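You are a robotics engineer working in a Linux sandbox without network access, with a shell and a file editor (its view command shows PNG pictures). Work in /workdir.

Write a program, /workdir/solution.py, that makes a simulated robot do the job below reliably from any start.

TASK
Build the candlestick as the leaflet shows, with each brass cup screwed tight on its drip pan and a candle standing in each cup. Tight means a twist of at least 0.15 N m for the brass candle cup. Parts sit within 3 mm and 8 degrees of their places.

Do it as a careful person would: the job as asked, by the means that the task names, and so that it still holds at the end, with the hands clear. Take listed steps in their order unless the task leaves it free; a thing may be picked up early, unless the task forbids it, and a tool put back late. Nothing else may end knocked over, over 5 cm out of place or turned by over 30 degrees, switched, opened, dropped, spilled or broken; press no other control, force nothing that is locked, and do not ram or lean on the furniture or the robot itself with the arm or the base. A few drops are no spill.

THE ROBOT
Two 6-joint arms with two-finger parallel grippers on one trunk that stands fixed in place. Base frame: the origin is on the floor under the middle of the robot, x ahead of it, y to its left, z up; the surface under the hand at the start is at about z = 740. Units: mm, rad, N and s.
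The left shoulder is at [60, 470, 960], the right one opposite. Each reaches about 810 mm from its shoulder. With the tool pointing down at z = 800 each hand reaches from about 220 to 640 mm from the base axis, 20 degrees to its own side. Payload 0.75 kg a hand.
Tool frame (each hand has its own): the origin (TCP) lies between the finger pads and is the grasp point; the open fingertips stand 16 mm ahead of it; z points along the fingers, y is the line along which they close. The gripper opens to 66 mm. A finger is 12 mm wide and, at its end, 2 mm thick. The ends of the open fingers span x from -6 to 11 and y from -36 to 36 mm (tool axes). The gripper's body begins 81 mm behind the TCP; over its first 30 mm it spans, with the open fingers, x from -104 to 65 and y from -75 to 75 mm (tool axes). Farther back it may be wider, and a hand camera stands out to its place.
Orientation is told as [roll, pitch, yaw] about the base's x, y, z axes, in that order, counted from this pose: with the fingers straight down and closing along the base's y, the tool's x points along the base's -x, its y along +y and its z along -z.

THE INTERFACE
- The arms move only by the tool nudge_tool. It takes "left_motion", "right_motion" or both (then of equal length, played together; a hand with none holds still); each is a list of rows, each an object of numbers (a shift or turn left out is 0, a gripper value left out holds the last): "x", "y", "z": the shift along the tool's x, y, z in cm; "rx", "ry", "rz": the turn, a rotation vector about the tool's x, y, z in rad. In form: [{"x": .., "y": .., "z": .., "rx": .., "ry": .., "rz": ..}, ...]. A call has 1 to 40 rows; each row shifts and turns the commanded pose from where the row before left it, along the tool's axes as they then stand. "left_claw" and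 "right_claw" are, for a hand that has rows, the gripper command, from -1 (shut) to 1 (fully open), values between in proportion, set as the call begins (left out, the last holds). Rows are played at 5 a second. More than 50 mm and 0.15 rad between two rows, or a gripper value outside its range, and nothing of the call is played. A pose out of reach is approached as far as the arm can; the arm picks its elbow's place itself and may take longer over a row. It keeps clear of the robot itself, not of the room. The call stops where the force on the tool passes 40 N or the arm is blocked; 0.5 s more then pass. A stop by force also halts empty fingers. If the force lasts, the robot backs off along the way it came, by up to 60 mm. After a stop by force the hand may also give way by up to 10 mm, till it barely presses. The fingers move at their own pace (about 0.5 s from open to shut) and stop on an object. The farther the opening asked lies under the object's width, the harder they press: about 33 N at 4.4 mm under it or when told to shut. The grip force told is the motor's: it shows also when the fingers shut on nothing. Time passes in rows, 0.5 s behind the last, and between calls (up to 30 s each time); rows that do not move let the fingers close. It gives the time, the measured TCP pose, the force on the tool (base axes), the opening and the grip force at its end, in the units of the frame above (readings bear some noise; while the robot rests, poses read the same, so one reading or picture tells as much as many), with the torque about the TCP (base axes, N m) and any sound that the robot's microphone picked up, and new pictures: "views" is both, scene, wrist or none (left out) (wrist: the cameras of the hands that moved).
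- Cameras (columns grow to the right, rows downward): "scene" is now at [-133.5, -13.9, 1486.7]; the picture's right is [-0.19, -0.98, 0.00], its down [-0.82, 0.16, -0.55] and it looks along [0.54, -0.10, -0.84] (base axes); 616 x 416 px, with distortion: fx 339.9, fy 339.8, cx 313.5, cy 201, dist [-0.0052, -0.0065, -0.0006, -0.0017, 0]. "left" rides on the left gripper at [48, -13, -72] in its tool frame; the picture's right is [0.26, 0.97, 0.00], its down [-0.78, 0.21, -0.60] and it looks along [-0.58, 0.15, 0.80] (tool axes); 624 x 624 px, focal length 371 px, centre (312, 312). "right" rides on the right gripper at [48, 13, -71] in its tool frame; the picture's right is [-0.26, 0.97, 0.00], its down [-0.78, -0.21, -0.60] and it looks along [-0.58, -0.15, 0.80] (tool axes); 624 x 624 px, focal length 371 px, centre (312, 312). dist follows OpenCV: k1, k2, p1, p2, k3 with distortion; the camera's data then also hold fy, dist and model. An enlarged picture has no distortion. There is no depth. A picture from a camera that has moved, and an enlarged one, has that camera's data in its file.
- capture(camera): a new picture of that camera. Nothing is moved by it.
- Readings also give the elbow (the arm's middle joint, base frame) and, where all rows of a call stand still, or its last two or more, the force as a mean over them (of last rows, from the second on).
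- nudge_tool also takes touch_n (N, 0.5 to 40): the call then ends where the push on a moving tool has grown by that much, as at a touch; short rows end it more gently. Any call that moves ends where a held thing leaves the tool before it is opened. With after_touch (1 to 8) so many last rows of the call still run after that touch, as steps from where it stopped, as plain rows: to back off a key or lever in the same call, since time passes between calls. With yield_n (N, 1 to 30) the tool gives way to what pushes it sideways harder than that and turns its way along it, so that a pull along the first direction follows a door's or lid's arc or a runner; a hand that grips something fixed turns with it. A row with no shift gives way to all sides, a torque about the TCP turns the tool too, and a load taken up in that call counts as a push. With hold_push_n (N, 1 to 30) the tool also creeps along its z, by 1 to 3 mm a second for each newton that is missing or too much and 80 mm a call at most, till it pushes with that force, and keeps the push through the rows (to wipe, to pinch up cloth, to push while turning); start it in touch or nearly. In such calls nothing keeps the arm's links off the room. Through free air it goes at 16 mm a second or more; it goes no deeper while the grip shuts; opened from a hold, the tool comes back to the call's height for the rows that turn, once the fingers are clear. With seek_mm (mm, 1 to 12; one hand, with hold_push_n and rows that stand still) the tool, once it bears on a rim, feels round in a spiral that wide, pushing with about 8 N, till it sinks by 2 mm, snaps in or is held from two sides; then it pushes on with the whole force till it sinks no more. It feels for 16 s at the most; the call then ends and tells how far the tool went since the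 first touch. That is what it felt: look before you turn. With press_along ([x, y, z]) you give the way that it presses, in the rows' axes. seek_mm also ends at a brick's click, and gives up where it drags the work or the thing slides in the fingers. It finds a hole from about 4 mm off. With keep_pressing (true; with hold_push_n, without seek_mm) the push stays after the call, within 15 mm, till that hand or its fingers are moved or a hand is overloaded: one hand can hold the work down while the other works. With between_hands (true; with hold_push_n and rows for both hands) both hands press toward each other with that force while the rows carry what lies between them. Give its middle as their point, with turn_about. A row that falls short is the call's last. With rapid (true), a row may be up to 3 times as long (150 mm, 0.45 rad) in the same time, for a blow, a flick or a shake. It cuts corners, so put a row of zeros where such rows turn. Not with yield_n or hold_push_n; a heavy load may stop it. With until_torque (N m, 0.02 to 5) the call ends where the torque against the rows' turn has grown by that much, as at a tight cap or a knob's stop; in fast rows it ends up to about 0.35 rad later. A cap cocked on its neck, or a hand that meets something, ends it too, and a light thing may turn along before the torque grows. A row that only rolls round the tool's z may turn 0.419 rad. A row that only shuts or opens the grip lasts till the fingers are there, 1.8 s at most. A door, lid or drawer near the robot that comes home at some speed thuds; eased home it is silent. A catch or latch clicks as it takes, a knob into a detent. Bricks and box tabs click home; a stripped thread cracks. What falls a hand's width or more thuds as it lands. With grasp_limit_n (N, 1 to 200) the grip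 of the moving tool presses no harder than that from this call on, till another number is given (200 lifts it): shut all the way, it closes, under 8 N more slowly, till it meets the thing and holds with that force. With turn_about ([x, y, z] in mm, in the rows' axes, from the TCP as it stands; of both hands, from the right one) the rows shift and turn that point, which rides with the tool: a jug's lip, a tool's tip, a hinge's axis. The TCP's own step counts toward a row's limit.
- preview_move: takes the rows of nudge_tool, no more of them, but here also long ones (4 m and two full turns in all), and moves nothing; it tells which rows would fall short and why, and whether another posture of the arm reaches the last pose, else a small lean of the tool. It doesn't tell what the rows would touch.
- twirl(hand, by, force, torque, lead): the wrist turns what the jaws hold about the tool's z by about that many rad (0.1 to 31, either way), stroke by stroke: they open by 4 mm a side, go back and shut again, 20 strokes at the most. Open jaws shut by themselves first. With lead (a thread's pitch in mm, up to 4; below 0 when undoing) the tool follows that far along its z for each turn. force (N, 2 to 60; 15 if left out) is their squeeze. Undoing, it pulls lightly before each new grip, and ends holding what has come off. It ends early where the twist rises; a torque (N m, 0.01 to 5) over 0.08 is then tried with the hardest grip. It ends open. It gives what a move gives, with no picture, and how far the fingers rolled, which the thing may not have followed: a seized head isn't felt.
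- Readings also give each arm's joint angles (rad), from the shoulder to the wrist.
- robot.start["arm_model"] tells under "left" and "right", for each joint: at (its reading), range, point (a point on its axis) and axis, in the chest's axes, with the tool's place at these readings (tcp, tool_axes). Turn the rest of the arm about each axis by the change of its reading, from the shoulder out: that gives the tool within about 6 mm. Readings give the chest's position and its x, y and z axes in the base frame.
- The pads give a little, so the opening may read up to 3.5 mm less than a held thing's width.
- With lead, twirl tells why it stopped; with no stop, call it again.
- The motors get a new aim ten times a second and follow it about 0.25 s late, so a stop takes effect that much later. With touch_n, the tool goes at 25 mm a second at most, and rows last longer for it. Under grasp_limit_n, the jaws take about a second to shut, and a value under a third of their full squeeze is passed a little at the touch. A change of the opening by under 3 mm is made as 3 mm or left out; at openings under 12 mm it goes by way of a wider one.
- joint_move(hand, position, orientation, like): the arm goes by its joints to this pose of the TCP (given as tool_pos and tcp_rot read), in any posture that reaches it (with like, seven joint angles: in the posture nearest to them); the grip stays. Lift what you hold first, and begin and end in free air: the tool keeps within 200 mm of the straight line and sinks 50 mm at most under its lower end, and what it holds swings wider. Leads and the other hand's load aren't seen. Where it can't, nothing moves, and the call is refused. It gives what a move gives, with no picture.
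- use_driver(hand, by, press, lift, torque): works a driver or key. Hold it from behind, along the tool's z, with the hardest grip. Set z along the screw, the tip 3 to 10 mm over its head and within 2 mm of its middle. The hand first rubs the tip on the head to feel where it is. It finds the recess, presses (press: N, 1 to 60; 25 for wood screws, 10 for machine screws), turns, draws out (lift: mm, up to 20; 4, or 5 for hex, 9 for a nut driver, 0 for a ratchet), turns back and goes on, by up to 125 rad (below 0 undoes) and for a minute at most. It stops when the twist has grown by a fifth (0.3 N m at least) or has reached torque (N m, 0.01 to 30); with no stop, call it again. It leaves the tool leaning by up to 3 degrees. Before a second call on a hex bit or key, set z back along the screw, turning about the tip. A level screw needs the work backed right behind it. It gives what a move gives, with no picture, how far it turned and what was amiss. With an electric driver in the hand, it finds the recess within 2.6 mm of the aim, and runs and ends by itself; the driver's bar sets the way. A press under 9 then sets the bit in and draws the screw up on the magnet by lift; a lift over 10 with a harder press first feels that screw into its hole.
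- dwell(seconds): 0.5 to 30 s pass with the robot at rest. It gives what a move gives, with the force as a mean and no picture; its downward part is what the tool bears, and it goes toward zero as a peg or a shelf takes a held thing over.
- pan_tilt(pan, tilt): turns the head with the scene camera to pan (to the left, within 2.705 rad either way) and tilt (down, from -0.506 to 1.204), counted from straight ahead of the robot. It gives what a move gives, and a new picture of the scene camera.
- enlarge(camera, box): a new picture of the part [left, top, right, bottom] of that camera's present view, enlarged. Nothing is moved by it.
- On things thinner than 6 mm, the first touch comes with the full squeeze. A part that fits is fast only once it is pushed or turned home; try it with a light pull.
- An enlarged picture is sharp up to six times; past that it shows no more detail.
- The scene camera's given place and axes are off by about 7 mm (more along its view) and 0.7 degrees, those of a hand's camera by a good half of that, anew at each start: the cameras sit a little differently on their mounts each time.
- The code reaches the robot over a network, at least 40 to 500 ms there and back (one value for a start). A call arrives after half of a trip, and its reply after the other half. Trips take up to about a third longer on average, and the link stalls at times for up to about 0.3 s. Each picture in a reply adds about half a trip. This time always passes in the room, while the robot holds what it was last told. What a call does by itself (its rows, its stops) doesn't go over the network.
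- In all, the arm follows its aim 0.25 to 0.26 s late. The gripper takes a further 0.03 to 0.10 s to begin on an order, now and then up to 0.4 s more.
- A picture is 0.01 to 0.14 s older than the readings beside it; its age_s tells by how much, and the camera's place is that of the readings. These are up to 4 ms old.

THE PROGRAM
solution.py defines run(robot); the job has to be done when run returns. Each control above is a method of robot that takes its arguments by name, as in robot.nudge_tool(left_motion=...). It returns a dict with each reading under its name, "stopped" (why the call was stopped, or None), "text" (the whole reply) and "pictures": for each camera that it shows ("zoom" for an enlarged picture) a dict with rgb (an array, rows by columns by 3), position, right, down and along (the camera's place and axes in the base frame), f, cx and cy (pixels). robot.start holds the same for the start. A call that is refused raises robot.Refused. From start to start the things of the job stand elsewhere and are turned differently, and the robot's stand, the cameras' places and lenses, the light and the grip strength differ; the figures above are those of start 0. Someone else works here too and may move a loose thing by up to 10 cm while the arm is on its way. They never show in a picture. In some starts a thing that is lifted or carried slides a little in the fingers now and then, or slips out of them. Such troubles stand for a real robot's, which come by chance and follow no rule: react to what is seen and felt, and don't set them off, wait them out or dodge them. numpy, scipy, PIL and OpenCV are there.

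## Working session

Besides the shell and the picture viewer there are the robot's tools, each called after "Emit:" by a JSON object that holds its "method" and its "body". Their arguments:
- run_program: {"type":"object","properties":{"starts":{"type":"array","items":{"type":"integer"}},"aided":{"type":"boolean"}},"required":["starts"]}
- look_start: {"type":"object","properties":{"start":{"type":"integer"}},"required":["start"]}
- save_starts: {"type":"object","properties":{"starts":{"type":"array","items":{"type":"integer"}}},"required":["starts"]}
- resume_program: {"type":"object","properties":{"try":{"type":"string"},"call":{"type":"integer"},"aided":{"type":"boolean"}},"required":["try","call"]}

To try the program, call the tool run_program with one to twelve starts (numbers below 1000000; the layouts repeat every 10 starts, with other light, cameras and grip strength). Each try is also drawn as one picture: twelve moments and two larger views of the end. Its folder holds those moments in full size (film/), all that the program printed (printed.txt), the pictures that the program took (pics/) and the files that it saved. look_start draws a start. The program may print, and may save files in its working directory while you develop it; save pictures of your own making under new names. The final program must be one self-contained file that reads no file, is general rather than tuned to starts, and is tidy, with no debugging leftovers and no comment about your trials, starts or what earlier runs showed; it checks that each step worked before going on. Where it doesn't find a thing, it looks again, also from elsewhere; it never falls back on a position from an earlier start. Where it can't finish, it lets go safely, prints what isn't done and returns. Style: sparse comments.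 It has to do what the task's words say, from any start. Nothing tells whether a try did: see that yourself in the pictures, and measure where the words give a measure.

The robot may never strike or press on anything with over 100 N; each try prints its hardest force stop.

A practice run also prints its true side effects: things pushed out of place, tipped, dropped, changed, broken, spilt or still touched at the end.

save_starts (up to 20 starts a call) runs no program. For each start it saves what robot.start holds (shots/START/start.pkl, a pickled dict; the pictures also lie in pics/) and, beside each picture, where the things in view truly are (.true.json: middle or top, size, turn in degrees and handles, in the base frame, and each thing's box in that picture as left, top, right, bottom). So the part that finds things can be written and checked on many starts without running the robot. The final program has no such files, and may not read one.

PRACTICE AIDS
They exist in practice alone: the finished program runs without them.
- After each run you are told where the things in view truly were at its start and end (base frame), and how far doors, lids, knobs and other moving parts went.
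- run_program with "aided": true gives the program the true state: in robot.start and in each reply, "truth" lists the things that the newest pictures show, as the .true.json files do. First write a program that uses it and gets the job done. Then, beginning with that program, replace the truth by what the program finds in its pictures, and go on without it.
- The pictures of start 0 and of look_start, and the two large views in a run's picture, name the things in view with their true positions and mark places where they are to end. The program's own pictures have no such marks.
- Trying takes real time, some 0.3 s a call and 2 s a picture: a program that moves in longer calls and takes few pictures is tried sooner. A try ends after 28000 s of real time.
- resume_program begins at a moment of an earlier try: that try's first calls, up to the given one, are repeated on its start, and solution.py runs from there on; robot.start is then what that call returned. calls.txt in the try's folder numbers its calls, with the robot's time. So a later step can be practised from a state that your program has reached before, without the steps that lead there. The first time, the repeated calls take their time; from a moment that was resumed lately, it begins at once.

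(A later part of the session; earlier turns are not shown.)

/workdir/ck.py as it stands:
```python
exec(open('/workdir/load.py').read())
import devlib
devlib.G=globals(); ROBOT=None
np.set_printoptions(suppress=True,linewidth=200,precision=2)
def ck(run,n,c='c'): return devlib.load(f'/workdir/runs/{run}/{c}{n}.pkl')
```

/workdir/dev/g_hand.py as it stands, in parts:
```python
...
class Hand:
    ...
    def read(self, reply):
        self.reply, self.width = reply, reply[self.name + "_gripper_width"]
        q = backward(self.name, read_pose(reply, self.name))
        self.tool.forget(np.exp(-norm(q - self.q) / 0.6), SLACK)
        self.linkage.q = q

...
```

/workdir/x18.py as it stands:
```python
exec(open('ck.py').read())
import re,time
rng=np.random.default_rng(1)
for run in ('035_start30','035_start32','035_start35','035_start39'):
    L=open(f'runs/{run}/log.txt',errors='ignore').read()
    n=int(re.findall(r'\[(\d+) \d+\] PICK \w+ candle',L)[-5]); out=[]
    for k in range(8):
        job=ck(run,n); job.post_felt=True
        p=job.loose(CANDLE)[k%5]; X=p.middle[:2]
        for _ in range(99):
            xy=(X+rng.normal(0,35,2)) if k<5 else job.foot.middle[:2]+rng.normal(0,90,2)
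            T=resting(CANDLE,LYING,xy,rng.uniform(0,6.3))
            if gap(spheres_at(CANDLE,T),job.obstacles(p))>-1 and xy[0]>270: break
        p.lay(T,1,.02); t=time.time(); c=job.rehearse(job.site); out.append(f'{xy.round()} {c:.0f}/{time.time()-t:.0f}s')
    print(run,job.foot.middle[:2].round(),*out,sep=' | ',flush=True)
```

```bash
cd /workdir; sed -i "s|n=int(re.findall(r'\\\\\[(\\\\d+) \\\\d+\\\\\] PICK \\\\w+ candle',L)\[-5\]); out=\[\]|XX|" x18.py; python3 - <<'E'
s=open('x18.py').read()
import re
s=re.sub(r"    (XX|n=int.*)\n","    n=int(re.findall(r'\\\\[(\\\\d+) \\\\d+\\\\] STEP[^\\\\n]*\\\\n[^\\\\n]*PICK \\\\w+ candle',L)[-4]); out=[]\n",s).replace("k%5","k%4").replace("'035_start30',","'035_start31','035_start34',")
open('x18.py','w').write(s)
E
OMP_NUM_THREADS=1 timeout 550 python3 x18.py
```

```text
035_start31 | [342.  53.] | [ 487. -171.] 41/1s | [ 279. -200.] 41/1s | [ 415. -124.] 28/0s | [ 438. -248.] 41/1s | [ 448. -209.] 29/0s | [317. 169.] 28/0s | [331. 243.] 41/1s | [308. 237.] 28/0s
035_start34 | [318. -23.] | [ 736. -323.] inf/0s | [456. 224.] 21/0s | [ 482. -253.] 25/0s | [ 285. -273.] 22/0s | [ 695. -284.] 35/1s | [347. -97.] inf/0s | [273.  56.] inf/0s | [400. -25.] inf/0s
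035_start32 | [309.  -4.] | [592.  27.] 39/0s | [ 611. -277.] 30/0s | [582.  84.] inf/0s | [454. -59.] 38/0s | [612.  57.] inf/0s | [419.  30.] inf/0s | [369. 133.] 25/0s | [ 456. -110.] 38/0s
035_start35 | [311.  -2.] | [ 355. -249.] 21/0s | [ 459. -163.] 22/0s | [367. 167.] 21/0s | [477. -78.] 34/1s | [ 427. -245.] 21/0s | [ 327. -153.] 36/1s | [430.  42.] 22/0s | [421.  84.] 35/1s
035_start39 | [355. -51.] | [ 659. -400.] 34/0s | [ 524. -340.] 34/0s | [ 350. -380.] 21/0s | [ 687. -496.] 22/0s | [ 647. -326.] 36/0s | [ 402. -154.] 36/0s | [ 374. -195.] 34/0s | [ 301. -189.] 37/0s
```

Emit:
{"method": "run_program", "body": {"starts": [50,51,52,53,54,55,56,57,58,59,43,33], "aided": true}}

```text
start 50: the program ran to its end; ended at 1821 s after 1016 calls; force stops 0; side effects: none; picture: runs/037_start50/film.png
truly, at the start (base frame, mm): candlestick foot middle [556.0, -27.0, 819.0], turned -9.0 degrees; iron ball middle [675.0, -402.0, 760.0], turned 21.0 degrees; long candle arm middle [310.0, -45.0, 769.0], turned -90.0 degrees; brass spacer middle [622.0, -161.0, 757.0], turned -176.0 degrees; short candle arm middle [377.0, 124.0, 767.0], turned 175.0 degrees; drip pan middle [345.0, 299.0, 745.0], turned 69.0 degrees; beeswax candle middle [377.0, -75.0, 779.0], turned -37.0 degrees; drip pan middle [626.0, 253.0, 745.0], turned -19.0 degrees; beeswax candle middle [344.0, -312.0, 779.0], turned 104.0 degrees; drip pan middle [529.0, 264.0, 745.0], turned 25.0 degrees; beeswax candle middle [526.0, -342.0, 779.0], turned -162.0 degrees; drip pan middle [387.0, 200.0, 745.0], turned 64.0 degrees; beeswax candle middle [481.0, -221.0, 779.0], turned -45.0 degrees; drip pan middle [534.0, 181.0, 745.0], turned -3.0 degrees; beeswax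 candle middle [517.0, -134.0, 779.0], turned -18.0 degrees; brass candle cup middle [404.0, 29.0, 753.0], turned -19.0 degrees
truly, at the end (base frame, mm): candlestick foot middle [321.0, -52.0, 819.0], turned -6.0 degrees; iron ball middle [321.0, -52.0, 782.0], turned -7.0 degrees; long candle arm middle [321.0, -52.0, 800.0], turned -95.0 degrees; short candle arm middle [320.0, -52.0, 856.0], turned 175.0 degrees; drip pan middle [321.0, -53.0, 889.0], turned 1.0 degrees; beeswax candle middle [402.0, -59.0, 921.0], turned -89.0 degrees; drip pan middle [239.0, -45.0, 869.0], turned -39.0 degrees; beeswax candle middle [310.0, -170.0, 873.0], turned 158.0 degrees; drip pan middle [332.0, 65.0, 821.0], turned 139.0 degrees; beeswax candle middle [239.0, -44.0, 921.0], turned 10.0 degrees; drip pan middle [310.0, -170.0, 821.0], turned 13.0 degrees; beeswax candle middle [332.0, 66.0, 873.0], turned -171.0 degrees; drip pan middle [402.0, -60.0, 869.0], turned -23.0 degrees; beeswax candle middle [321.0, -52.0, 941.0], turned -129.0 degrees; brass candle cup middle [332.0, 65.0, 836.0], turned 155.0 degrees; brass candle cup middle [239.0, -44.0, 884.0], turned -127.0 degrees
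calls 1016 cpu 102 undone 0

start 51: the program ran to its end; ended at 2529 s after 1152 calls; force stops 0; side effects: none; picture: runs/037_start51/film.png
truly, at the start (base frame, mm): candlestick foot middle [536.0, 152.0, 819.0], turned -73.0 degrees; iron ball middle [517.0, -20.0, 760.0], turned -104.0 degrees; long candle arm middle [378.0, 114.0, 769.0], turned 67.0 degrees; brass spacer middle [383.0, -95.0, 757.0], turned -159.0 degrees; short candle arm middle [726.0, 365.0, 767.0], turned 28.0 degrees; drip pan middle [351.0, 441.0, 745.0], turned -80.0 degrees; beeswax candle middle [529.0, -264.0, 779.0], turned -38.0 degrees; drip pan middle [316.0, 334.0, 745.0], turned -96.0 degrees; beeswax candle middle [319.0, -43.0, 779.0], turned -9.0 degrees; drip pan middle [471.0, 309.0, 745.0], turned 38.0 degrees; beeswax candle middle [431.0, -118.0, 779.0], turned 130.0 degrees; drip pan middle [556.0, 310.0, 745.0], turned -179.0 degrees; beeswax candle middle [480.0, -201.0, 779.0], turned 49.0 degrees; drip pan middle [663.0, 510.0, 745.0], turned -159.0 degrees; beeswax candle middle [468.0, -243.0, 779.0], turned 13.0 degrees; brass candle cup middle [286.0, -161.0, 753.0], turned 62.0 degrees
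truly, at the end (base frame, mm): candlestick foot middle [337.0, 56.0, 819.0], turned -48.0 degrees; iron ball middle [337.0, 56.0, 782.0], turned -49.0 degrees; long candle arm middle [337.0, 56.0, 800.0], turned 42.0 degrees; brass spacer middle [337.0, 56.0, 835.0], turned -50.0 degrees; short candle arm middle [337.0, 56.0, 856.0], turned -48.0 degrees; drip pan middle [337.0, 55.0, 889.0], turned -156.0 degrees; beeswax candle middle [282.0, 117.0, 921.0], turned -131.0 degrees; drip pan middle [392.0, -5.0, 869.0], turned 142.0 degrees; beeswax candle middle [425.0, 135.0, 873.0], turned 36.0 degrees; drip pan middle [250.0, -23.0, 821.0], turned 5.0 degrees; beeswax candle middle [250.0, -23.0, 873.0], turned -111.0 degrees; drip pan middle [425.0, 135.0, 821.0], turned 117.0 degrees; beeswax candle middle [337.0, 56.0, 941.0], turned 106.0 degrees; drip pan middle [282.0, 116.0, 869.0], turned 123.0 degrees; beeswax candle middle [392.0, -5.0, 921.0], turned 25.0 degrees; brass candle cup middle [337.0, 56.0, 904.0], turned 112.0 degrees
calls 1152 cpu 100 undone 0

start 52: the program ran to its end; ended at 2171 s after 1114 calls; force stops 0; side effects: light candle on the floor; picture: runs/037_start52/film.png
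truly, at the start (base frame, mm): candlestick foot middle [489.0, 87.0, 819.0], turned -93.0 degrees; iron ball middle [459.0, -17.0, 760.0], turned 1.0 degrees; long candle arm middle [328.0, -79.0, 769.0], turned -103.0 degrees; brass spacer middle [529.0, -233.0, 757.0], turned 167.0 degrees; short candle arm middle [690.0, 440.0, 767.0], turned 49.0 degrees; drip pan middle [339.0, 240.0, 745.0], turned 174.0 degrees; beeswax candle middle [644.0, -240.0, 779.0], turned 122.0 degrees; drip pan middle [413.0, 327.0, 745.0], turned -3.0 degrees; beeswax candle middle [597.0, 74.0, 779.0], turned 114.0 degrees; drip pan middle [325.0, 326.0, 745.0], turned 4.0 degrees; beeswax candle middle [601.0, 23.0, 779.0], turned -144.0 degrees; drip pan middle [375.0, 128.0, 745.0], turned -178.0 degrees; beeswax candle middle [509.0, -70.0, 779.0], turned -98.0 degrees; drip pan middle [555.0, 253.0, 745.0], turned -71.0 degrees; beeswax candle middle [484.0, -284.0, 779.0], turned -148.0 degrees; brass candle cup middle [522.0, -149.0, 753.0], turned -126.0 degrees
truly, at the end (base frame, mm): candlestick foot middle [387.0, -28.0, 819.0], turned -129.0 degrees; iron ball middle [387.0, -28.0, 782.0], turned 55.0 degrees; long candle arm middle [387.0, -28.0, 800.0], turned 51.0 degrees; brass spacer middle [387.0, -28.0, 835.0], turned 53.0 degrees; short candle arm middle [387.0, -28.0, 856.0], turned -39.0 degrees; drip pan middle [313.0, -121.0, 821.0], turned 42.0 degrees; beeswax candle middle [323.0, 23.0, 921.0], turned -130.0 degrees; drip pan middle [460.0, 63.0, 821.0], turned -161.0 degrees; beeswax candle middle [314.0, -121.0, 873.0], turned 134.0 degrees; drip pan middle [451.0, -80.0, 869.0], turned -141.0 degrees; beeswax candle middle [451.0, -80.0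, 921.0], turned -124.0 degrees; drip pan middle [322.0, 23.0, 869.0], turned -157.0 degrees; beeswax candle middle [461.0, 64.0, 873.0], turned 28.0 degrees; drip pan middle [387.0, -28.0, 889.0], turned 165.0 degrees; beeswax candle middle [413.0, -462.0, 10.0], turned 159.0 degrees; brass candle cup middle [451.0, -80.0, 884.0], turned 47.0 degrees
calls 1114 cpu 113 undone 1

start 53: the program ran to its end; ended at 1884 s after 1044 calls; force stops 0; side effects: none; picture: runs/037_start53/film.png
truly, at the start (base frame, mm): candlestick foot middle [556.0, -15.0, 819.0], turned -78.0 degrees; iron ball middle [733.0, -261.0, 760.0], turned -75.0 degrees; long candle arm middle [374.0, -46.0, 769.0], turned -120.0 degrees; brass spacer middle [706.0, -192.0, 757.0], turned -45.0 degrees; short candle arm middle [671.0, 298.0, 767.0], turned -63.0 degrees; drip pan middle [439.0, 322.0, 745.0], turned 0.0 degrees; beeswax candle middle [515.0, -213.0, 779.0], turned 179.0 degrees; drip pan middle [563.0, 179.0, 745.0], turned -101.0 degrees; beeswax candle middle [395.0, -310.0, 779.0], turned -133.0 degrees; drip pan middle [366.0, 149.0, 745.0], turned 158.0 degrees; beeswax candle middle [696.0, -86.0, 779.0], turned -50.0 degrees; drip pan middle [471.0, 135.0, 745.0], turned -168.0 degrees; beeswax candle middle [480.0, -372.0, 779.0], turned -12.0 degrees; drip pan middle [552.0, 310.0, 745.0], turned -112.0 degrees; beeswax candle middle [567.0, -325.0, 779.0], turned -45.0 degrees; brass candle cup middle [454.0, -264.0, 753.0], turned -176.0 degrees
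truly, at the end (base frame, mm): candlestick foot middle [371.0, -49.0, 819.0], turned -114.0 degrees; iron ball middle [371.0, -50.0, 782.0], turned -114.0 degrees; long candle arm middle [371.0, -50.0, 800.0], turned -23.0 degrees; brass spacer middle [371.0, -50.0, 835.0], turned -20.0 degrees; short candle arm middle [371.0, -50.0, 856.0], turned -113.0 degrees; drip pan middle [480.0, -96.0, 821.0], turned -128.0 degrees; beeswax candle middle [403.0, 26.0, 921.0], turned 126.0 degrees; drip pan middle [370.0, -50.0, 889.0], turned -125.0 degrees; beeswax candle middle [262.0, -3.0, 873.0], turned -128.0 degrees; drip pan middle [263.0, -3.0, 821.0], turned 0.0 degrees; beeswax candle middle [339.0, -125.0, 921.0], turned 122.0 degrees; drip pan middle [338.0, -125.0, 869.0], turned -177.0 degrees; beeswax candle middle [480.0, -96.0, 873.0], turned 69.0 degrees; drip pan middle [403.0, 26.0, 869.0], turned 0.0 degrees; beeswax candle middle [371.0, -49.0, 941.0], turned -129.0 degrees; brass candle cup middle [262.0, -3.0, 836.0], turned -129.0 degrees
calls 1044 cpu 90 undone 0

start 54: the program ran to its end; ended at 2167 s after 1027 calls; force stops 0; side effects: none; picture: runs/037_start54/film.png
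truly, at the start (base frame, mm): candlestick foot middle [487.0, -15.0, 819.0], turned -88.0 degrees; iron ball middle [376.0, -31.0, 760.0], turned 141.0 degrees; long candle arm middle [307.0, -26.0, 769.0], turned -88.0 degrees; brass spacer middle [467.0, -115.0, 757.0], turned 50.0 degrees; short candle arm middle [628.0, 161.0, 767.0], turned 72.0 degrees; drip pan middle [608.0, 334.0, 745.0], turned 48.0 degrees; beeswax candle middle [501.0, 83.0, 779.0], turned -56.0 degrees; drip pan middle [537.0, 190.0, 745.0], turned -22.0 degrees; beeswax candle middle [714.0, -303.0, 779.0], turned 37.0 degrees; drip pan middle [512.0, 287.0, 745.0], turned -112.0 degrees; beeswax candle middle [600.0, -63.0, 779.0], turned 20.0 degrees; drip pan middle [289.0, 168.0, 745.0], turned -140.0 degrees; beeswax candle middle [390.0, -296.0, 779.0], turned 152.0 degrees; drip pan middle [381.0, 299.0, 745.0], turned -38.0 degrees; beeswax candle middle [287.0, -277.0, 779.0], turned -40.0 degrees; brass candle cup middle [373.0, 117.0, 753.0], turned -45.0 degrees
truly, at the end (base frame, mm): candlestick foot middle [326.0, -20.0, 819.0], turned -50.0 degrees; iron ball middle [327.0, -20.0, 782.0], turned 38.0 degrees; long candle arm middle [327.0, -20.0, 800.0], turned -140.0 degrees; brass spacer middle [327.0, -20.0, 835.0], turned -137.0 degrees; short candle arm middle [327.0, -20.0, 856.0], turned 130.0 degrees; drip pan middle [274.0, 42.0, 869.0], turned 26.0 degrees; beeswax candle middle [237.0, -97.0, 873.0], turned 101.0 degrees; drip pan middle [327.0, -20.0, 889.0], turned -73.0 degrees; beeswax candle middle [326.0, -20.0, 941.0], turned 134.0 degrees; drip pan middle [416.0, 57.0, 821.0], turned 34.0 degrees; beeswax candle middle [379.0, -82.0, 921.0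], turned -45.0 degrees; drip pan middle [237.0, -97.0, 821.0], turned 49.0 degrees; beeswax candle middle [417.0, 57.0, 873.0], turned -49.0 degrees; drip pan middle [379.0, -83.0, 869.0], turned -114.0 degrees; beeswax candle middle [274.0, 44.0, 921.0], turned -107.0 degrees; brass candle cup middle [416.0, 57.0, 836.0], turned 148.0 degrees
calls 1027 cpu 111 undone 0

start 55: the program ran to its end; ended at 995 s after 520 calls; force stops 0; side effects: none; picture: runs/037_start55/film.png
truly, at the start (base frame, mm): candlestick foot middle [571.0, 80.0, 819.0], turned -103.0 degrees; iron ball middle [510.0, -205.0, 760.0], turned 97.0 degrees; long candle arm middle [305.0, 47.0, 769.0], turned 93.0 degrees; brass spacer middle [691.0, -144.0, 757.0], turned 103.0 degrees; short candle arm middle [611.0, 401.0, 767.0], turned 105.0 degrees; drip pan middle [508.0, 395.0, 745.0], turned 28.0 degrees; beeswax candle middle [453.0, 0.0, 779.0], turned 68.0 degrees; drip pan middle [305.0, 239.0, 745.0], turned 167.0 degrees; beeswax candle middle [367.0, 78.0, 779.0], turned -141.0 degrees; drip pan middle [613.0, 221.0, 745.0], turned -58.0 degrees; beeswax candle middle [469.0, -58.0, 779.0], turned -73.0 degrees; drip pan middle [513.0, 261.0, 745.0], turned 162.0 degrees; beeswax candle middle [535.0, -27.0, 779.0], turned 71.0 degrees; drip pan middle [395.0, 241.0, 745.0], turned 123.0 degrees; beeswax candle middle [429.0, -250.0, 779.0], turned 94.0 degrees; brass candle cup middle [305.0, -268.0, 753.0], turned 89.0 degrees
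truly, at the end (base frame, mm): candlestick foot middle [311.0, 1.0, 819.0], turned -146.0 degrees; iron ball middle [312.0, 1.0, 782.0], turned 34.0 degrees; long candle arm middle [312.0, 2.0, 800.0], turned 124.0 degrees; brass spacer middle [312.0, 1.0, 835.0], turned -146.0 degrees; short candle arm middle [312.0, 1.0, 857.0], turned -147.0 degrees; drip pan middle [243.0, -43.0, 869.0], turned 77.0 degrees; beeswax candle middle [416.0, 343.0, 779.0], turned -67.0 degrees; drip pan middle [290.0, 91.0, 745.0], turned 143.0 degrees; beeswax candle middle [325.0, 363.0, 779.0], turned -66.0 degrees; drip pan middle [380.0, 45.0, 869.0], turned -129.0 degrees; beeswax candle middle [469.0, -58.0, 779.0], turned -73.0 degrees; drip pan middle [377.0, -96.0, 821.0], turned 29.0 degrees; beeswax candle middle [471.0, -139.0, 779.0], turned 161.0 degrees; drip pan middle [247.0, 99.0, 821.0], turned -145.0 degrees; beeswax candle middle [429.0, -250.0, 779.0], turned 94.0 degrees; brass candle cup middle [562.0, 327.0, 757.0], turned 140.0 degrees
calls 520 cpu 71 undone 11

start 56: the program ran to its end; ended at 2160 s after 980 calls; force stops 0; side effects: none; picture: runs/037_start56/film.png
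truly, at the start (base frame, mm): candlestick foot middle [513.0, 58.0, 819.0], turned -8.0 degrees; iron ball middle [389.0, -83.0, 760.0], turned -83.0 degrees; long candle arm middle [344.0, 152.0, 769.0], turned -89.0 degrees; brass spacer middle [284.0, -216.0, 757.0], turned -99.0 degrees; short candle arm middle [569.0, 194.0, 767.0], turned -161.0 degrees; drip pan middle [556.0, 456.0, 745.0], turned -173.0 degrees; beeswax candle middle [421.0, 253.0, 779.0], turned -108.0 degrees; drip pan middle [557.0, 329.0, 745.0], turned 64.0 degrees; beeswax candle middle [517.0, -75.0, 779.0], turned -142.0 degrees; drip pan middle [292.0, 337.0, 745.0], turned -94.0 degrees; beeswax candle middle [653.0, -142.0, 779.0], turned -84.0 degrees; drip pan middle [650.0, 330.0, 745.0], turned -106.0 degrees; beeswax candle middle [713.0, -192.0, 779.0], turned 12.0 degrees; drip pan middle [459.0, 333.0, 745.0], turned -131.0 degrees; beeswax candle middle [293.0, -166.0, 779.0], turned -11.0 degrees; brass candle cup middle [398.0, 101.0, 753.0], turned 169.0 degrees
truly, at the end (base frame, mm): candlestick foot middle [337.0, 26.0, 819.0], turned 7.0 degrees; long candle arm middle [337.0, 26.0, 800.0], turned 97.0 degrees; short candle arm middle [337.0, 26.0, 856.0], turned 7.0 degrees; drip pan middle [417.0, 37.0, 869.0], turned 79.0 degrees; beeswax candle middle [352.0, -92.0, 873.0], turned 34.0 degrees; drip pan middle [321.0, 142.0, 821.0], turned -17.0 degrees; beeswax candle middle [322.0, 143.0, 873.0], turned -161.0 degrees; drip pan middle [352.0, -91.0, 821.0], turned 153.0 degrees; beeswax candle middle [256.0, 15.0, 921.0], turned -78.0 degrees; drip pan middle [337.0, 26.0, 889.0], turned -38.0 degrees; beeswax candle middle [337.0, 26.0, 941.0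], turned 64.0 degrees; drip pan middle [256.0, 14.0, 869.0], turned -156.0 degrees; beeswax candle middle [418.0, 37.0, 921.0], turned -35.0 degrees; brass candle cup middle [337.0, 26.0, 904.0], turned 149.0 degrees; brass candle cup middle [321.0, 143.0, 836.0], turned -106.0 degrees; brass candle cup middle [418.0, 36.0, 884.0], turned 23.0 degrees
calls 980 cpu 83 undone 0

start 57: the program ran to its end; ended at 2619 s after 1157 calls; force stops 0; side effects: none; picture: runs/037_start57/film.png
truly, at the start (base frame, mm): candlestick foot middle [549.0, 200.0, 819.0], turned 4.0 degrees; iron ball middle [513.0, -133.0, 760.0], turned 132.0 degrees; long candle arm middle [309.0, 80.0, 769.0], turned -90.0 degrees; brass spacer middle [444.0, -131.0, 757.0], turned 49.0 degrees; short candle arm middle [762.0, 381.0, 767.0], turned -32.0 degrees; drip pan middle [258.0, 475.0, 745.0], turned -65.0 degrees; beeswax candle middle [504.0, 54.0, 779.0], turned -68.0 degrees; drip pan middle [382.0, 340.0, 745.0], turned 176.0 degrees; beeswax candle middle [462.0, -190.0, 779.0], turned 175.0 degrees; drip pan middle [427.0, 243.0, 745.0], turned 69.0 degrees; beeswax candle middle [423.0, -31.0, 779.0], turned -16.0 degrees; drip pan middle [409.0, 148.0, 745.0], turned -166.0 degrees; beeswax candle middle [629.0, 65.0, 779.0], turned -11.0 degrees; drip pan middle [575.0, 318.0, 745.0], turned -112.0 degrees; beeswax candle middle [573.0, 83.0, 779.0], turned -117.0 degrees; brass candle cup middle [469.0, -21.0, 753.0], turned 0.0 degrees
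truly, at the end (base frame, mm): candlestick foot middle [327.0, -2.0, 819.0], turned -24.0 degrees; iron ball middle [327.0, -2.0, 782.0], turned -114.0 degrees; long candle arm middle [327.0, -2.0, 800.0], turned 67.0 degrees; brass spacer middle [327.0, -2.0, 835.0], turned 159.0 degrees; short candle arm middle [327.0, -2.0, 856.0], turned 156.0 degrees; drip pan middle [327.0, -2.0, 889.0], turned 89.0 degrees; beeswax candle middle [281.0, -111.0, 873.0], turned 118.0 degrees; drip pan middle [373.0, 107.0, 821.0], turned -160.0 degrees; beeswax candle middle [374.0, 107.0, 873.0], turned 93.0 degrees; drip pan middle [281.0, -110.0, 821.0], turned -16.0 degrees; beeswax candle middle [328.0, -2.0, 941.0], turned -166.0 degrees; drip pan middle [402.0, -35.0, 869.0], turned 96.0 degrees; beeswax candle middle [253.0, 31.0, 921.0], turned -2.0 degrees; drip pan middle [252.0, 31.0, 869.0], turned 29.0 degrees; beeswax candle middle [402.0, -36.0, 921.0], turned -127.0 degrees; brass candle cup middle [281.0, -111.0, 836.0], turned -20.0 degrees
calls 1157 cpu 121 undone 0

start 58: the program ran to its end; ended at 2167 s after 1081 calls; force stops 0; side effects: none; picture: runs/037_start58/film.png
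truly, at the start (base frame, mm): candlestick foot middle [487.0, -88.0, 819.0], turned -91.0 degrees; iron ball middle [664.0, -411.0, 760.0], turned 66.0 degrees; long candle arm middle [297.0, -78.0, 769.0], turned -88.0 degrees; brass spacer middle [317.0, -453.0, 757.0], turned 73.0 degrees; short candle arm middle [600.0, 87.0, 767.0], turned 68.0 degrees; drip pan middle [406.0, 156.0, 745.0], turned 59.0 degrees; beeswax candle middle [294.0, -341.0, 779.0], turned -58.0 degrees; drip pan middle [305.0, 163.0, 745.0], turned 26.0 degrees; beeswax candle middle [617.0, -88.0, 779.0], turned 167.0 degrees; drip pan middle [413.0, 242.0, 745.0], turned -92.0 degrees; beeswax candle middle [404.0, -249.0, 779.0], turned -34.0 degrees; drip pan middle [410.0, 29.0, 745.0], turned -18.0 degrees; beeswax candle middle [440.0, -205.0, 779.0], turned -86.0 degrees; drip pan middle [489.0, 173.0, 745.0], turned 76.0 degrees; beeswax candle middle [443.0, -321.0, 779.0], turned -99.0 degrees; brass candle cup middle [363.0, -136.0, 753.0], turned 75.0 degrees
truly, at the end (base frame, mm): candlestick foot middle [312.0, -53.0, 819.0], turned -121.0 degrees; iron ball middle [313.0, -53.0, 782.0], turned 59.0 degrees; long candle arm middle [312.0, -53.0, 800.0], turned -122.0 degrees; brass spacer middle [312.0, -53.0, 835.0], turned -33.0 degrees; short candle arm middle [313.0, -53.0, 856.0], turned -32.0 degrees; drip pan middle [243.0, -11.0, 869.0], turned 87.0 degrees; beeswax candle middle [374.0, 48.0, 873.0], turned 120.0 degrees; drip pan middle [374.0, 46.0, 821.0], turned -156.0 degrees; beeswax candle middle [382.0, -96.0, 921.0], turned -91.0 degrees; drip pan middle [313.0, -54.0, 889.0], turned 176.0 degrees; beeswax candle middle [250.0, -153.0, 873.0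], turned -19.0 degrees; drip pan middle [250.0, -154.0, 821.0], turned -111.0 degrees; beeswax candle middle [243.0, -9.0, 921.0], turned -59.0 degrees; drip pan middle [383.0, -97.0, 869.0], turned 135.0 degrees; beeswax candle middle [312.0, -53.0, 941.0], turned 165.0 degrees; brass candle cup middle [374.0, 47.0, 836.0], turned 83.0 degrees
calls 1081 cpu 109 undone 0

start 59: the program ran to its end; ended at 2444 s after 1181 calls; force stops 0; side effects: none; picture: runs/037_start59/film.png
truly, at the start (base frame, mm): candlestick foot middle [481.0, -106.0, 819.0], turned -93.0 degrees; iron ball middle [606.0, -159.0, 760.0], turned 160.0 degrees; long candle arm middle [269.0, -146.0, 769.0], turned -90.0 degrees; brass spacer middle [469.0, -278.0, 757.0], turned 170.0 degrees; short candle arm middle [690.0, 244.0, 767.0], turned -106.0 degrees; drip pan middle [413.0, 43.0, 745.0], turned 8.0 degrees; beeswax candle middle [631.0, 25.0, 779.0], turned -37.0 degrees; drip pan middle [308.0, 240.0, 745.0], turned 17.0 degrees; beeswax candle middle [283.0, -451.0, 779.0], turned -32.0 degrees; drip pan middle [536.0, 11.0, 745.0], turned -94.0 degrees; beeswax candle middle [672.0, -472.0, 779.0], turned -22.0 degrees; drip pan middle [471.0, 190.0, 745.0], turned 69.0 degrees; beeswax candle middle [655.0, -343.0, 779.0], turned 175.0 degrees; drip pan middle [570.0, 164.0, 745.0], turned 13.0 degrees; beeswax candle middle [516.0, -359.0, 779.0], turned 78.0 degrees; brass candle cup middle [348.0, -104.0, 753.0], turned -71.0 degrees
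truly, at the end (base frame, mm): candlestick foot middle [361.0, -76.0, 819.0], turned -93.0 degrees; iron ball middle [361.0, -77.0, 782.0], turned 89.0 degrees; long candle arm middle [361.0, -76.0, 800.0], turned 177.0 degrees; brass spacer middle [361.0, -76.0, 835.0], turned -92.0 degrees; short candle arm middle [360.0, -76.0, 857.0], turned -92.0 degrees; drip pan middle [479.0, -83.0, 821.0], turned -92.0 degrees; beeswax candle middle [631.0, 25.0, 779.0], turned -37.0 degrees; drip pan middle [244.0, -69.0, 822.0], turned -28.0 degrees; beeswax candle middle [283.0, -451.0, 779.0], turned -32.0 degrees; drip pan middle [329.0, -232.0, 745.0], turned 63.0 degrees; beeswax candle middle [672.0, -472.0, 779.0], turned -22.0 degrees; drip pan middle [361.0, -76.0, 890.0], turned -106.0 degrees; beeswax candle middle [655.0, -343.0, 779.0], turned 175.0 degrees; drip pan middle [363.0, 5.0, 868.0], turned -4.0 degrees; beeswax candle middle [516.0, -359.0, 779.0], turned 78.0 degrees; brass candle cup middle [419.0, 112.0, 757.0], turned 172.0 degrees
calls 1181 cpu 133 undone 9

start 43: the program ran to its end; ended at 1498 s after 786 calls; force stops 0; side effects: none; picture: runs/037_start43/film.png
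truly, at the start (base frame, mm): candlestick foot middle [556.0, -15.0, 819.0], turned -78.0 degrees; iron ball middle [733.0, -261.0, 760.0], turned -75.0 degrees; long candle arm middle [374.0, -46.0, 769.0], turned -120.0 degrees; brass spacer middle [706.0, -192.0, 757.0], turned -45.0 degrees; short candle arm middle [671.0, 298.0, 767.0], turned -63.0 degrees; drip pan middle [439.0, 322.0, 745.0], turned 0.0 degrees; beeswax candle middle [515.0, -213.0, 779.0], turned 179.0 degrees; drip pan middle [563.0, 179.0, 745.0], turned -101.0 degrees; beeswax candle middle [395.0, -310.0, 779.0], turned -133.0 degrees; drip pan middle [366.0, 149.0, 745.0], turned 158.0 degrees; beeswax candle middle [696.0, -86.0, 779.0], turned -50.0 degrees; drip pan middle [471.0, 135.0, 745.0], turned -168.0 degrees; beeswax candle middle [480.0, -372.0, 779.0], turned -12.0 degrees; drip pan middle [552.0, 310.0, 745.0], turned -112.0 degrees; beeswax candle middle [567.0, -325.0, 779.0], turned -45.0 degrees; brass candle cup middle [454.0, -264.0, 753.0], turned -176.0 degrees
truly, at the end (base frame, mm): candlestick foot middle [365.0, -53.0, 819.0], turned -109.0 degrees; iron ball middle [365.0, -53.0, 782.0], turned -113.0 degrees; long candle arm middle [366.0, -53.0, 800.0], turned -19.0 degrees; brass spacer middle [365.0, -53.0, 835.0], turned 75.0 degrees; short candle arm middle [365.0, -53.0, 857.0], turned -107.0 degrees; drip pan middle [365.0, -53.0, 889.0], turned -152.0 degrees; beeswax candle middle [515.0, -213.0, 779.0], turned 179.0 degrees; drip pan middle [341.0, -131.0, 869.0], turned -150.0 degrees; beeswax candle middle [395.0, -310.0, 779.0], turned -133.0 degrees; drip pan middle [478.0, -90.0, 821.0], turned 169.0 degrees; beeswax candle middle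 [696.0, -86.0, 779.0], turned -50.0 degrees; drip pan middle [254.0, -15.0, 821.0], turned -92.0 degrees; beeswax candle middle [480.0, -372.0, 779.0], turned -12.0 degrees; drip pan middle [390.0, 25.0, 869.0], turned 6.0 degrees; beeswax candle middle [567.0, -325.0, 779.0], turned -45.0 degrees; brass candle cup middle [366.0, -231.0, 757.0], turned 51.0 degrees
calls 786 cpu 138 undone 7

start 33: the program ran to its end; ended at 1168 s after 552 calls; force stops 0; side effects: none; picture: runs/037_start33/film.png
truly, at the start (base frame, mm): candlestick foot middle [556.0, -15.0, 819.0], turned -78.0 degrees; iron ball middle [733.0, -261.0, 760.0], turned -75.0 degrees; long candle arm middle [374.0, -46.0, 769.0], turned -120.0 degrees; brass spacer middle [706.0, -192.0, 757.0], turned -45.0 degrees; short candle arm middle [671.0, 298.0, 767.0], turned -63.0 degrees; drip pan middle [439.0, 322.0, 745.0], turned 0.0 degrees; beeswax candle middle [515.0, -213.0, 779.0], turned 179.0 degrees; drip pan middle [563.0, 179.0, 745.0], turned -101.0 degrees; beeswax candle middle [395.0, -310.0, 779.0], turned -133.0 degrees; drip pan middle [366.0, 149.0, 745.0], turned 158.0 degrees; beeswax candle middle [696.0, -86.0, 779.0], turned -50.0 degrees; drip pan middle [471.0, 135.0, 745.0], turned -168.0 degrees; beeswax candle middle [480.0, -372.0, 779.0], turned -12.0 degrees; drip pan middle [552.0, 310.0, 745.0], turned -112.0 degrees; beeswax candle middle [567.0, -325.0, 779.0], turned -45.0 degrees; brass candle cup middle [454.0, -264.0, 753.0], turned -176.0 degrees
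truly, at the end (base frame, mm): candlestick foot middle [361.0, -25.0, 819.0], turned -50.0 degrees; iron ball middle [361.0, -25.0, 782.0], turned -138.0 degrees; long candle arm middle [361.0, -24.0, 800.0], turned -140.0 degrees; brass spacer middle [361.0, -25.0, 835.0], turned -50.0 degrees; short candle arm middle [361.0, -25.0, 857.0], turned -51.0 degrees; drip pan middle [439.0, 322.0, 745.0], turned 0.0 degrees; beeswax candle middle [515.0, -213.0, 779.0], turned 179.0 degrees; drip pan middle [563.0, 179.0, 745.0], turned -101.0 degrees; beeswax candle middle [395.0, -310.0, 779.0], turned -133.0 degrees; drip pan middle [274.0, -103.0, 830.0], turned -96.0 degrees; beeswax candle middle [696.0, -86.0, 779.0], turned -50.0 degrees; drip pan middle [479.0, 160.0, 745.0], turned -154.0 degrees; beeswax candle middle [480.0, -372.0, 779.0], turned -12.0 degrees; drip pan middle [552.0, 310.0, 745.0], turned -112.0 degrees; beeswax candle middle [567.0, -325.0, 779.0], turned -45.0 degrees; brass candle cup middle [456.0, -270.0, 757.0], turned 36.0 degrees
calls 552 cpu 95 undone 15
```

```bash
cd /workdir; for s in 50 51 52 53 54 55 56 57 58 59 43 33; do echo "== $s"; grep -aE "Trying|Stopping|While|Not done|Trace|INSPECT|INJECT|Error" runs/037_start$s/log.txt | cut -c1-130 | sed 's/Trying again: //' | uniq -f2 -c | head -22; done
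```

```text
== 50
      1 [821 1526] INJECT 0 [ 416.1 -269.2  809.2]
      1 [823 1530] the hand was stopped: dropped on purpose.
      1 [824 1531] the candle slipped out of the fingers.
== 51
      1 [973 2183] INJECT 1 [ 331.  -119.6  919. ]
      1 [975 2186] the hand was stopped: dropped on purpose.
      1 [976 2188] the candle slipped out of the fingers.
== 52
      1 [892 1824] INJECT 0 [ 482.6 -283.2  811.3]
      1 [894 1828] the hand was stopped: dropped on purpose.
      1 [895 1829] the candle slipped out of the fingers.
     10 [1058 2124] no way is found to go on.
      1 [1114 2130] Stopping: no way is found to go on
      1 [1114 2130] Not done: candle.
== 53
      1 [850 1596] INJECT 1 [ 444.4 -253.7  896.2]
      1 [852 1599] the hand was stopped: dropped on purpose.
      1 [853 1600] the candle slipped out of the fingers.
== 54
      1 [833 1830] INJECT 0 [ 388.4 -300.1  809.7]
      1 [835 1834] the hand was stopped: dropped on purpose.
      1 [836 1835] the candle slipped out of the fingers.
== 55
      1 [152 342] the right hand was stopped: stopped in row 4 (right hand): the held thing left the tool; the commanded pos
      1 [153 344] the cup slipped out of the fingers.
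      1 [436 848] the pan does not sit in its place.
      1 [437 849] INSPECT pan [247.4  98.3 817. ]
      1 [440 859] the pan is not on the candlestick.
     10 [518 984] no free way for the left hand.
      1 [519 986] Stopping: no free way for the left hand
      1 [520 994] Not done: pan, cup, cup, cup, cup, cup, candle, candle, candle, candle, candle.
== 56
      1 [89 229] the right hand was stopped: stopped in row 4 (right hand): the held thing left the tool; the commanded pose
      1 [90 230] the cup slipped out of the fingers.
      1 [172 414] the fingers did not shut on the foot.
      1 [354 760] the left hand was stopped: stopped in row 4 (left hand): the held thing left the tool; the commanded pose 
      1 [355 761] the pan slipped out of the fingers.
      1 [466 978] the left hand was stopped: stopped in row 6 (left hand): the held thing left the tool; the commanded pose 
      1 [467 980] the pan slipped out of the fingers.
      1 [791 1797] INJECT 0 [416.3 253.8 811.3]
      1 [793 1800] the hand was stopped: dropped on purpose.
      1 [794 1802] the candle slipped out of the fingers.
== 57
      1 [878 2067] INJECT 1 [ 423.3 -125.2  969.1]
      1 [880 2071] the hand was stopped: dropped on purpose.
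      1 [881 2072] the candle slipped out of the fingers.
      1 [1037 2377] the candle would not go on.
== 58
      1 [225 500] the cup is not where it was.
      1 [874 1809] INJECT 0 [ 447.9 -315.2  810.4]
      1 [876 1812] the hand was stopped: dropped on purpose.
      1 [877 1814] the candle slipped out of the fingers.
== 59
      1 [442 792] the left hand was stopped: stopped in row 4 (left hand): the held thing left the tool; the commanded pose 
      1 [443 794] the pan slipped out of the fingers.
      1 [646 1216] the cup does not come tight.
      1 [647 1218] INSPECT cup [ 356.5 -168.2  861.4]
      1 [693 1370] the cup does not come tight.
      1 [694 1371] INSPECT cup [ 358.9 -165.4  860.2]
      1 [757 1542] the cup does not come tight.
      1 [758 1543] INSPECT cup [ 356.1 -163.7  864.9]
      1 [811 1705] the cup does not come tight.
      1 [812 1706] INSPECT cup [ 357.1 -162.6  864.9]
      1 [867 1870] the cup does not come tight.
      1 [868 1872] INSPECT cup [ 354.1 -161.7  864.8]
      8 [900 1931] the candlestick is not where it was.
      1 [1169 2416] the cup is not seen on its stud.
      1 [1177 2424] INSPECT cup [ 349.6 -158.9  869.9]
      1 [1180 2440] the candlestick is not where it was.
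      1 [1180 2440] Stopping: the candlestick is not where it was
      1 [1181 2444] Not done: cup, cup, cup, cup, candle, candle, candle, candle, candle.
== 43
      1 [128 293] the cup is not where it was.
      1 [706 1343] the cup is not seen on its stud.
      1 [714 1352] INSPECT cup [252.7 -13.2 823.5]
      1 [717 1367] the cup is not on the candlestick.
      1 [728 1390] the cup is not where it was.
      7 [737 1405] no way is found to go on.
      1 [785 1493] Stopping: no way is found to go on
      1 [786 1498] Not done: cup, cup, candle, candle, candle, candle, candle.
== 33
      1 [165 336] the cup is not where it was.
      1 [445 834] the pan does not sit in its place.
      1 [445 834] INSPECT pan [ 267.  -100.3  816.2]
      1 [450 857] the pan is not where it was.
      2 [500 1011] the pan is not found.
      1 [551 1165] Stopping: the pan is not found
      1 [552 1168] Not done: pan, pan, pan, pan, pan, cup, cup, cup, cup, cup, candle, candle, candle, candle, candle.
```

```bash
cd /workdir; ls; wc -l dev/*.py
```

```text
D.pkl
G.pkl
G2.pkl
G3.pkl
__pycache__
a.png
a.txt
b.png
b.txt
build.py
by.py
cf.py
ck.py
d8.py
det
dev
dev_bak1
dev_bak2
dev_bak3
dev_bak4
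dev_bak5
dev_bak6
dev_bak7
devlib.py
e1.py
e2.py
edit1.py
edit2.py
edit3.py
edit4.py
edit5.py
edit6.py
edit7.py
edit8.py
edit9.py
eg.py
fc.py
fd.py
fp.py
fy.py
gm.py
gm2.py
gv.py
gv2.py
k1.py
k2.py
lag.py
lf.py
lf2.py
lg.sh
load.py
m.png
m0.png
m1.png
m2.png
mk.sh
mock.py
mock_a.png
mock_a.txt
mock_b.png
mock_b.txt
mont.py
ms.py
mv.py
pa.txt
pb.txt
pics
pt.py
pt2.py
rack.py
reh.py
runs
scr.py
shots
show.py
solution.py
sq.py
st.py
st2.py
start0
stp.py
sub.py
t1.py
t2.py
t3.py
t4.py
t5.py
t6.py
t7.py
t8.py
t9.py
ta.py
ta2.py
ta3.py
ta4.py
td.py
tm.py
tm2.py
tm3.py
tp.py
why.py
why2.py
x1.py
x10.py
x11.py
x12.py
x13.py
x14.py
x15.py
x16.py
x17.py
x18.py
x2.py
x3.py
x4.py
x5.py
x6.py
x7.py
x8.py
x9.py
x_inject.py
x_jm.py
x_play.py
x_pv.py
yw.py
    94 dev/a_core.py
    72 dev/b_arm.py
    52 dev/base0.py
    54 dev/c_old.py
   134 dev/c_shapes.py
   243 dev/d_edges.py
    13 dev/dbg.py
   238 dev/e_find.py
   145 dev/f_belief.py
   201 dev/g_hand.py
   211 dev/h_plan.py
   212 dev/i_eyes.py
   435 dev/j_skills.py
   341 dev/k_plan.py
   247 dev/l_job.py
   132 dev/z_dev.py
  2824 total
```

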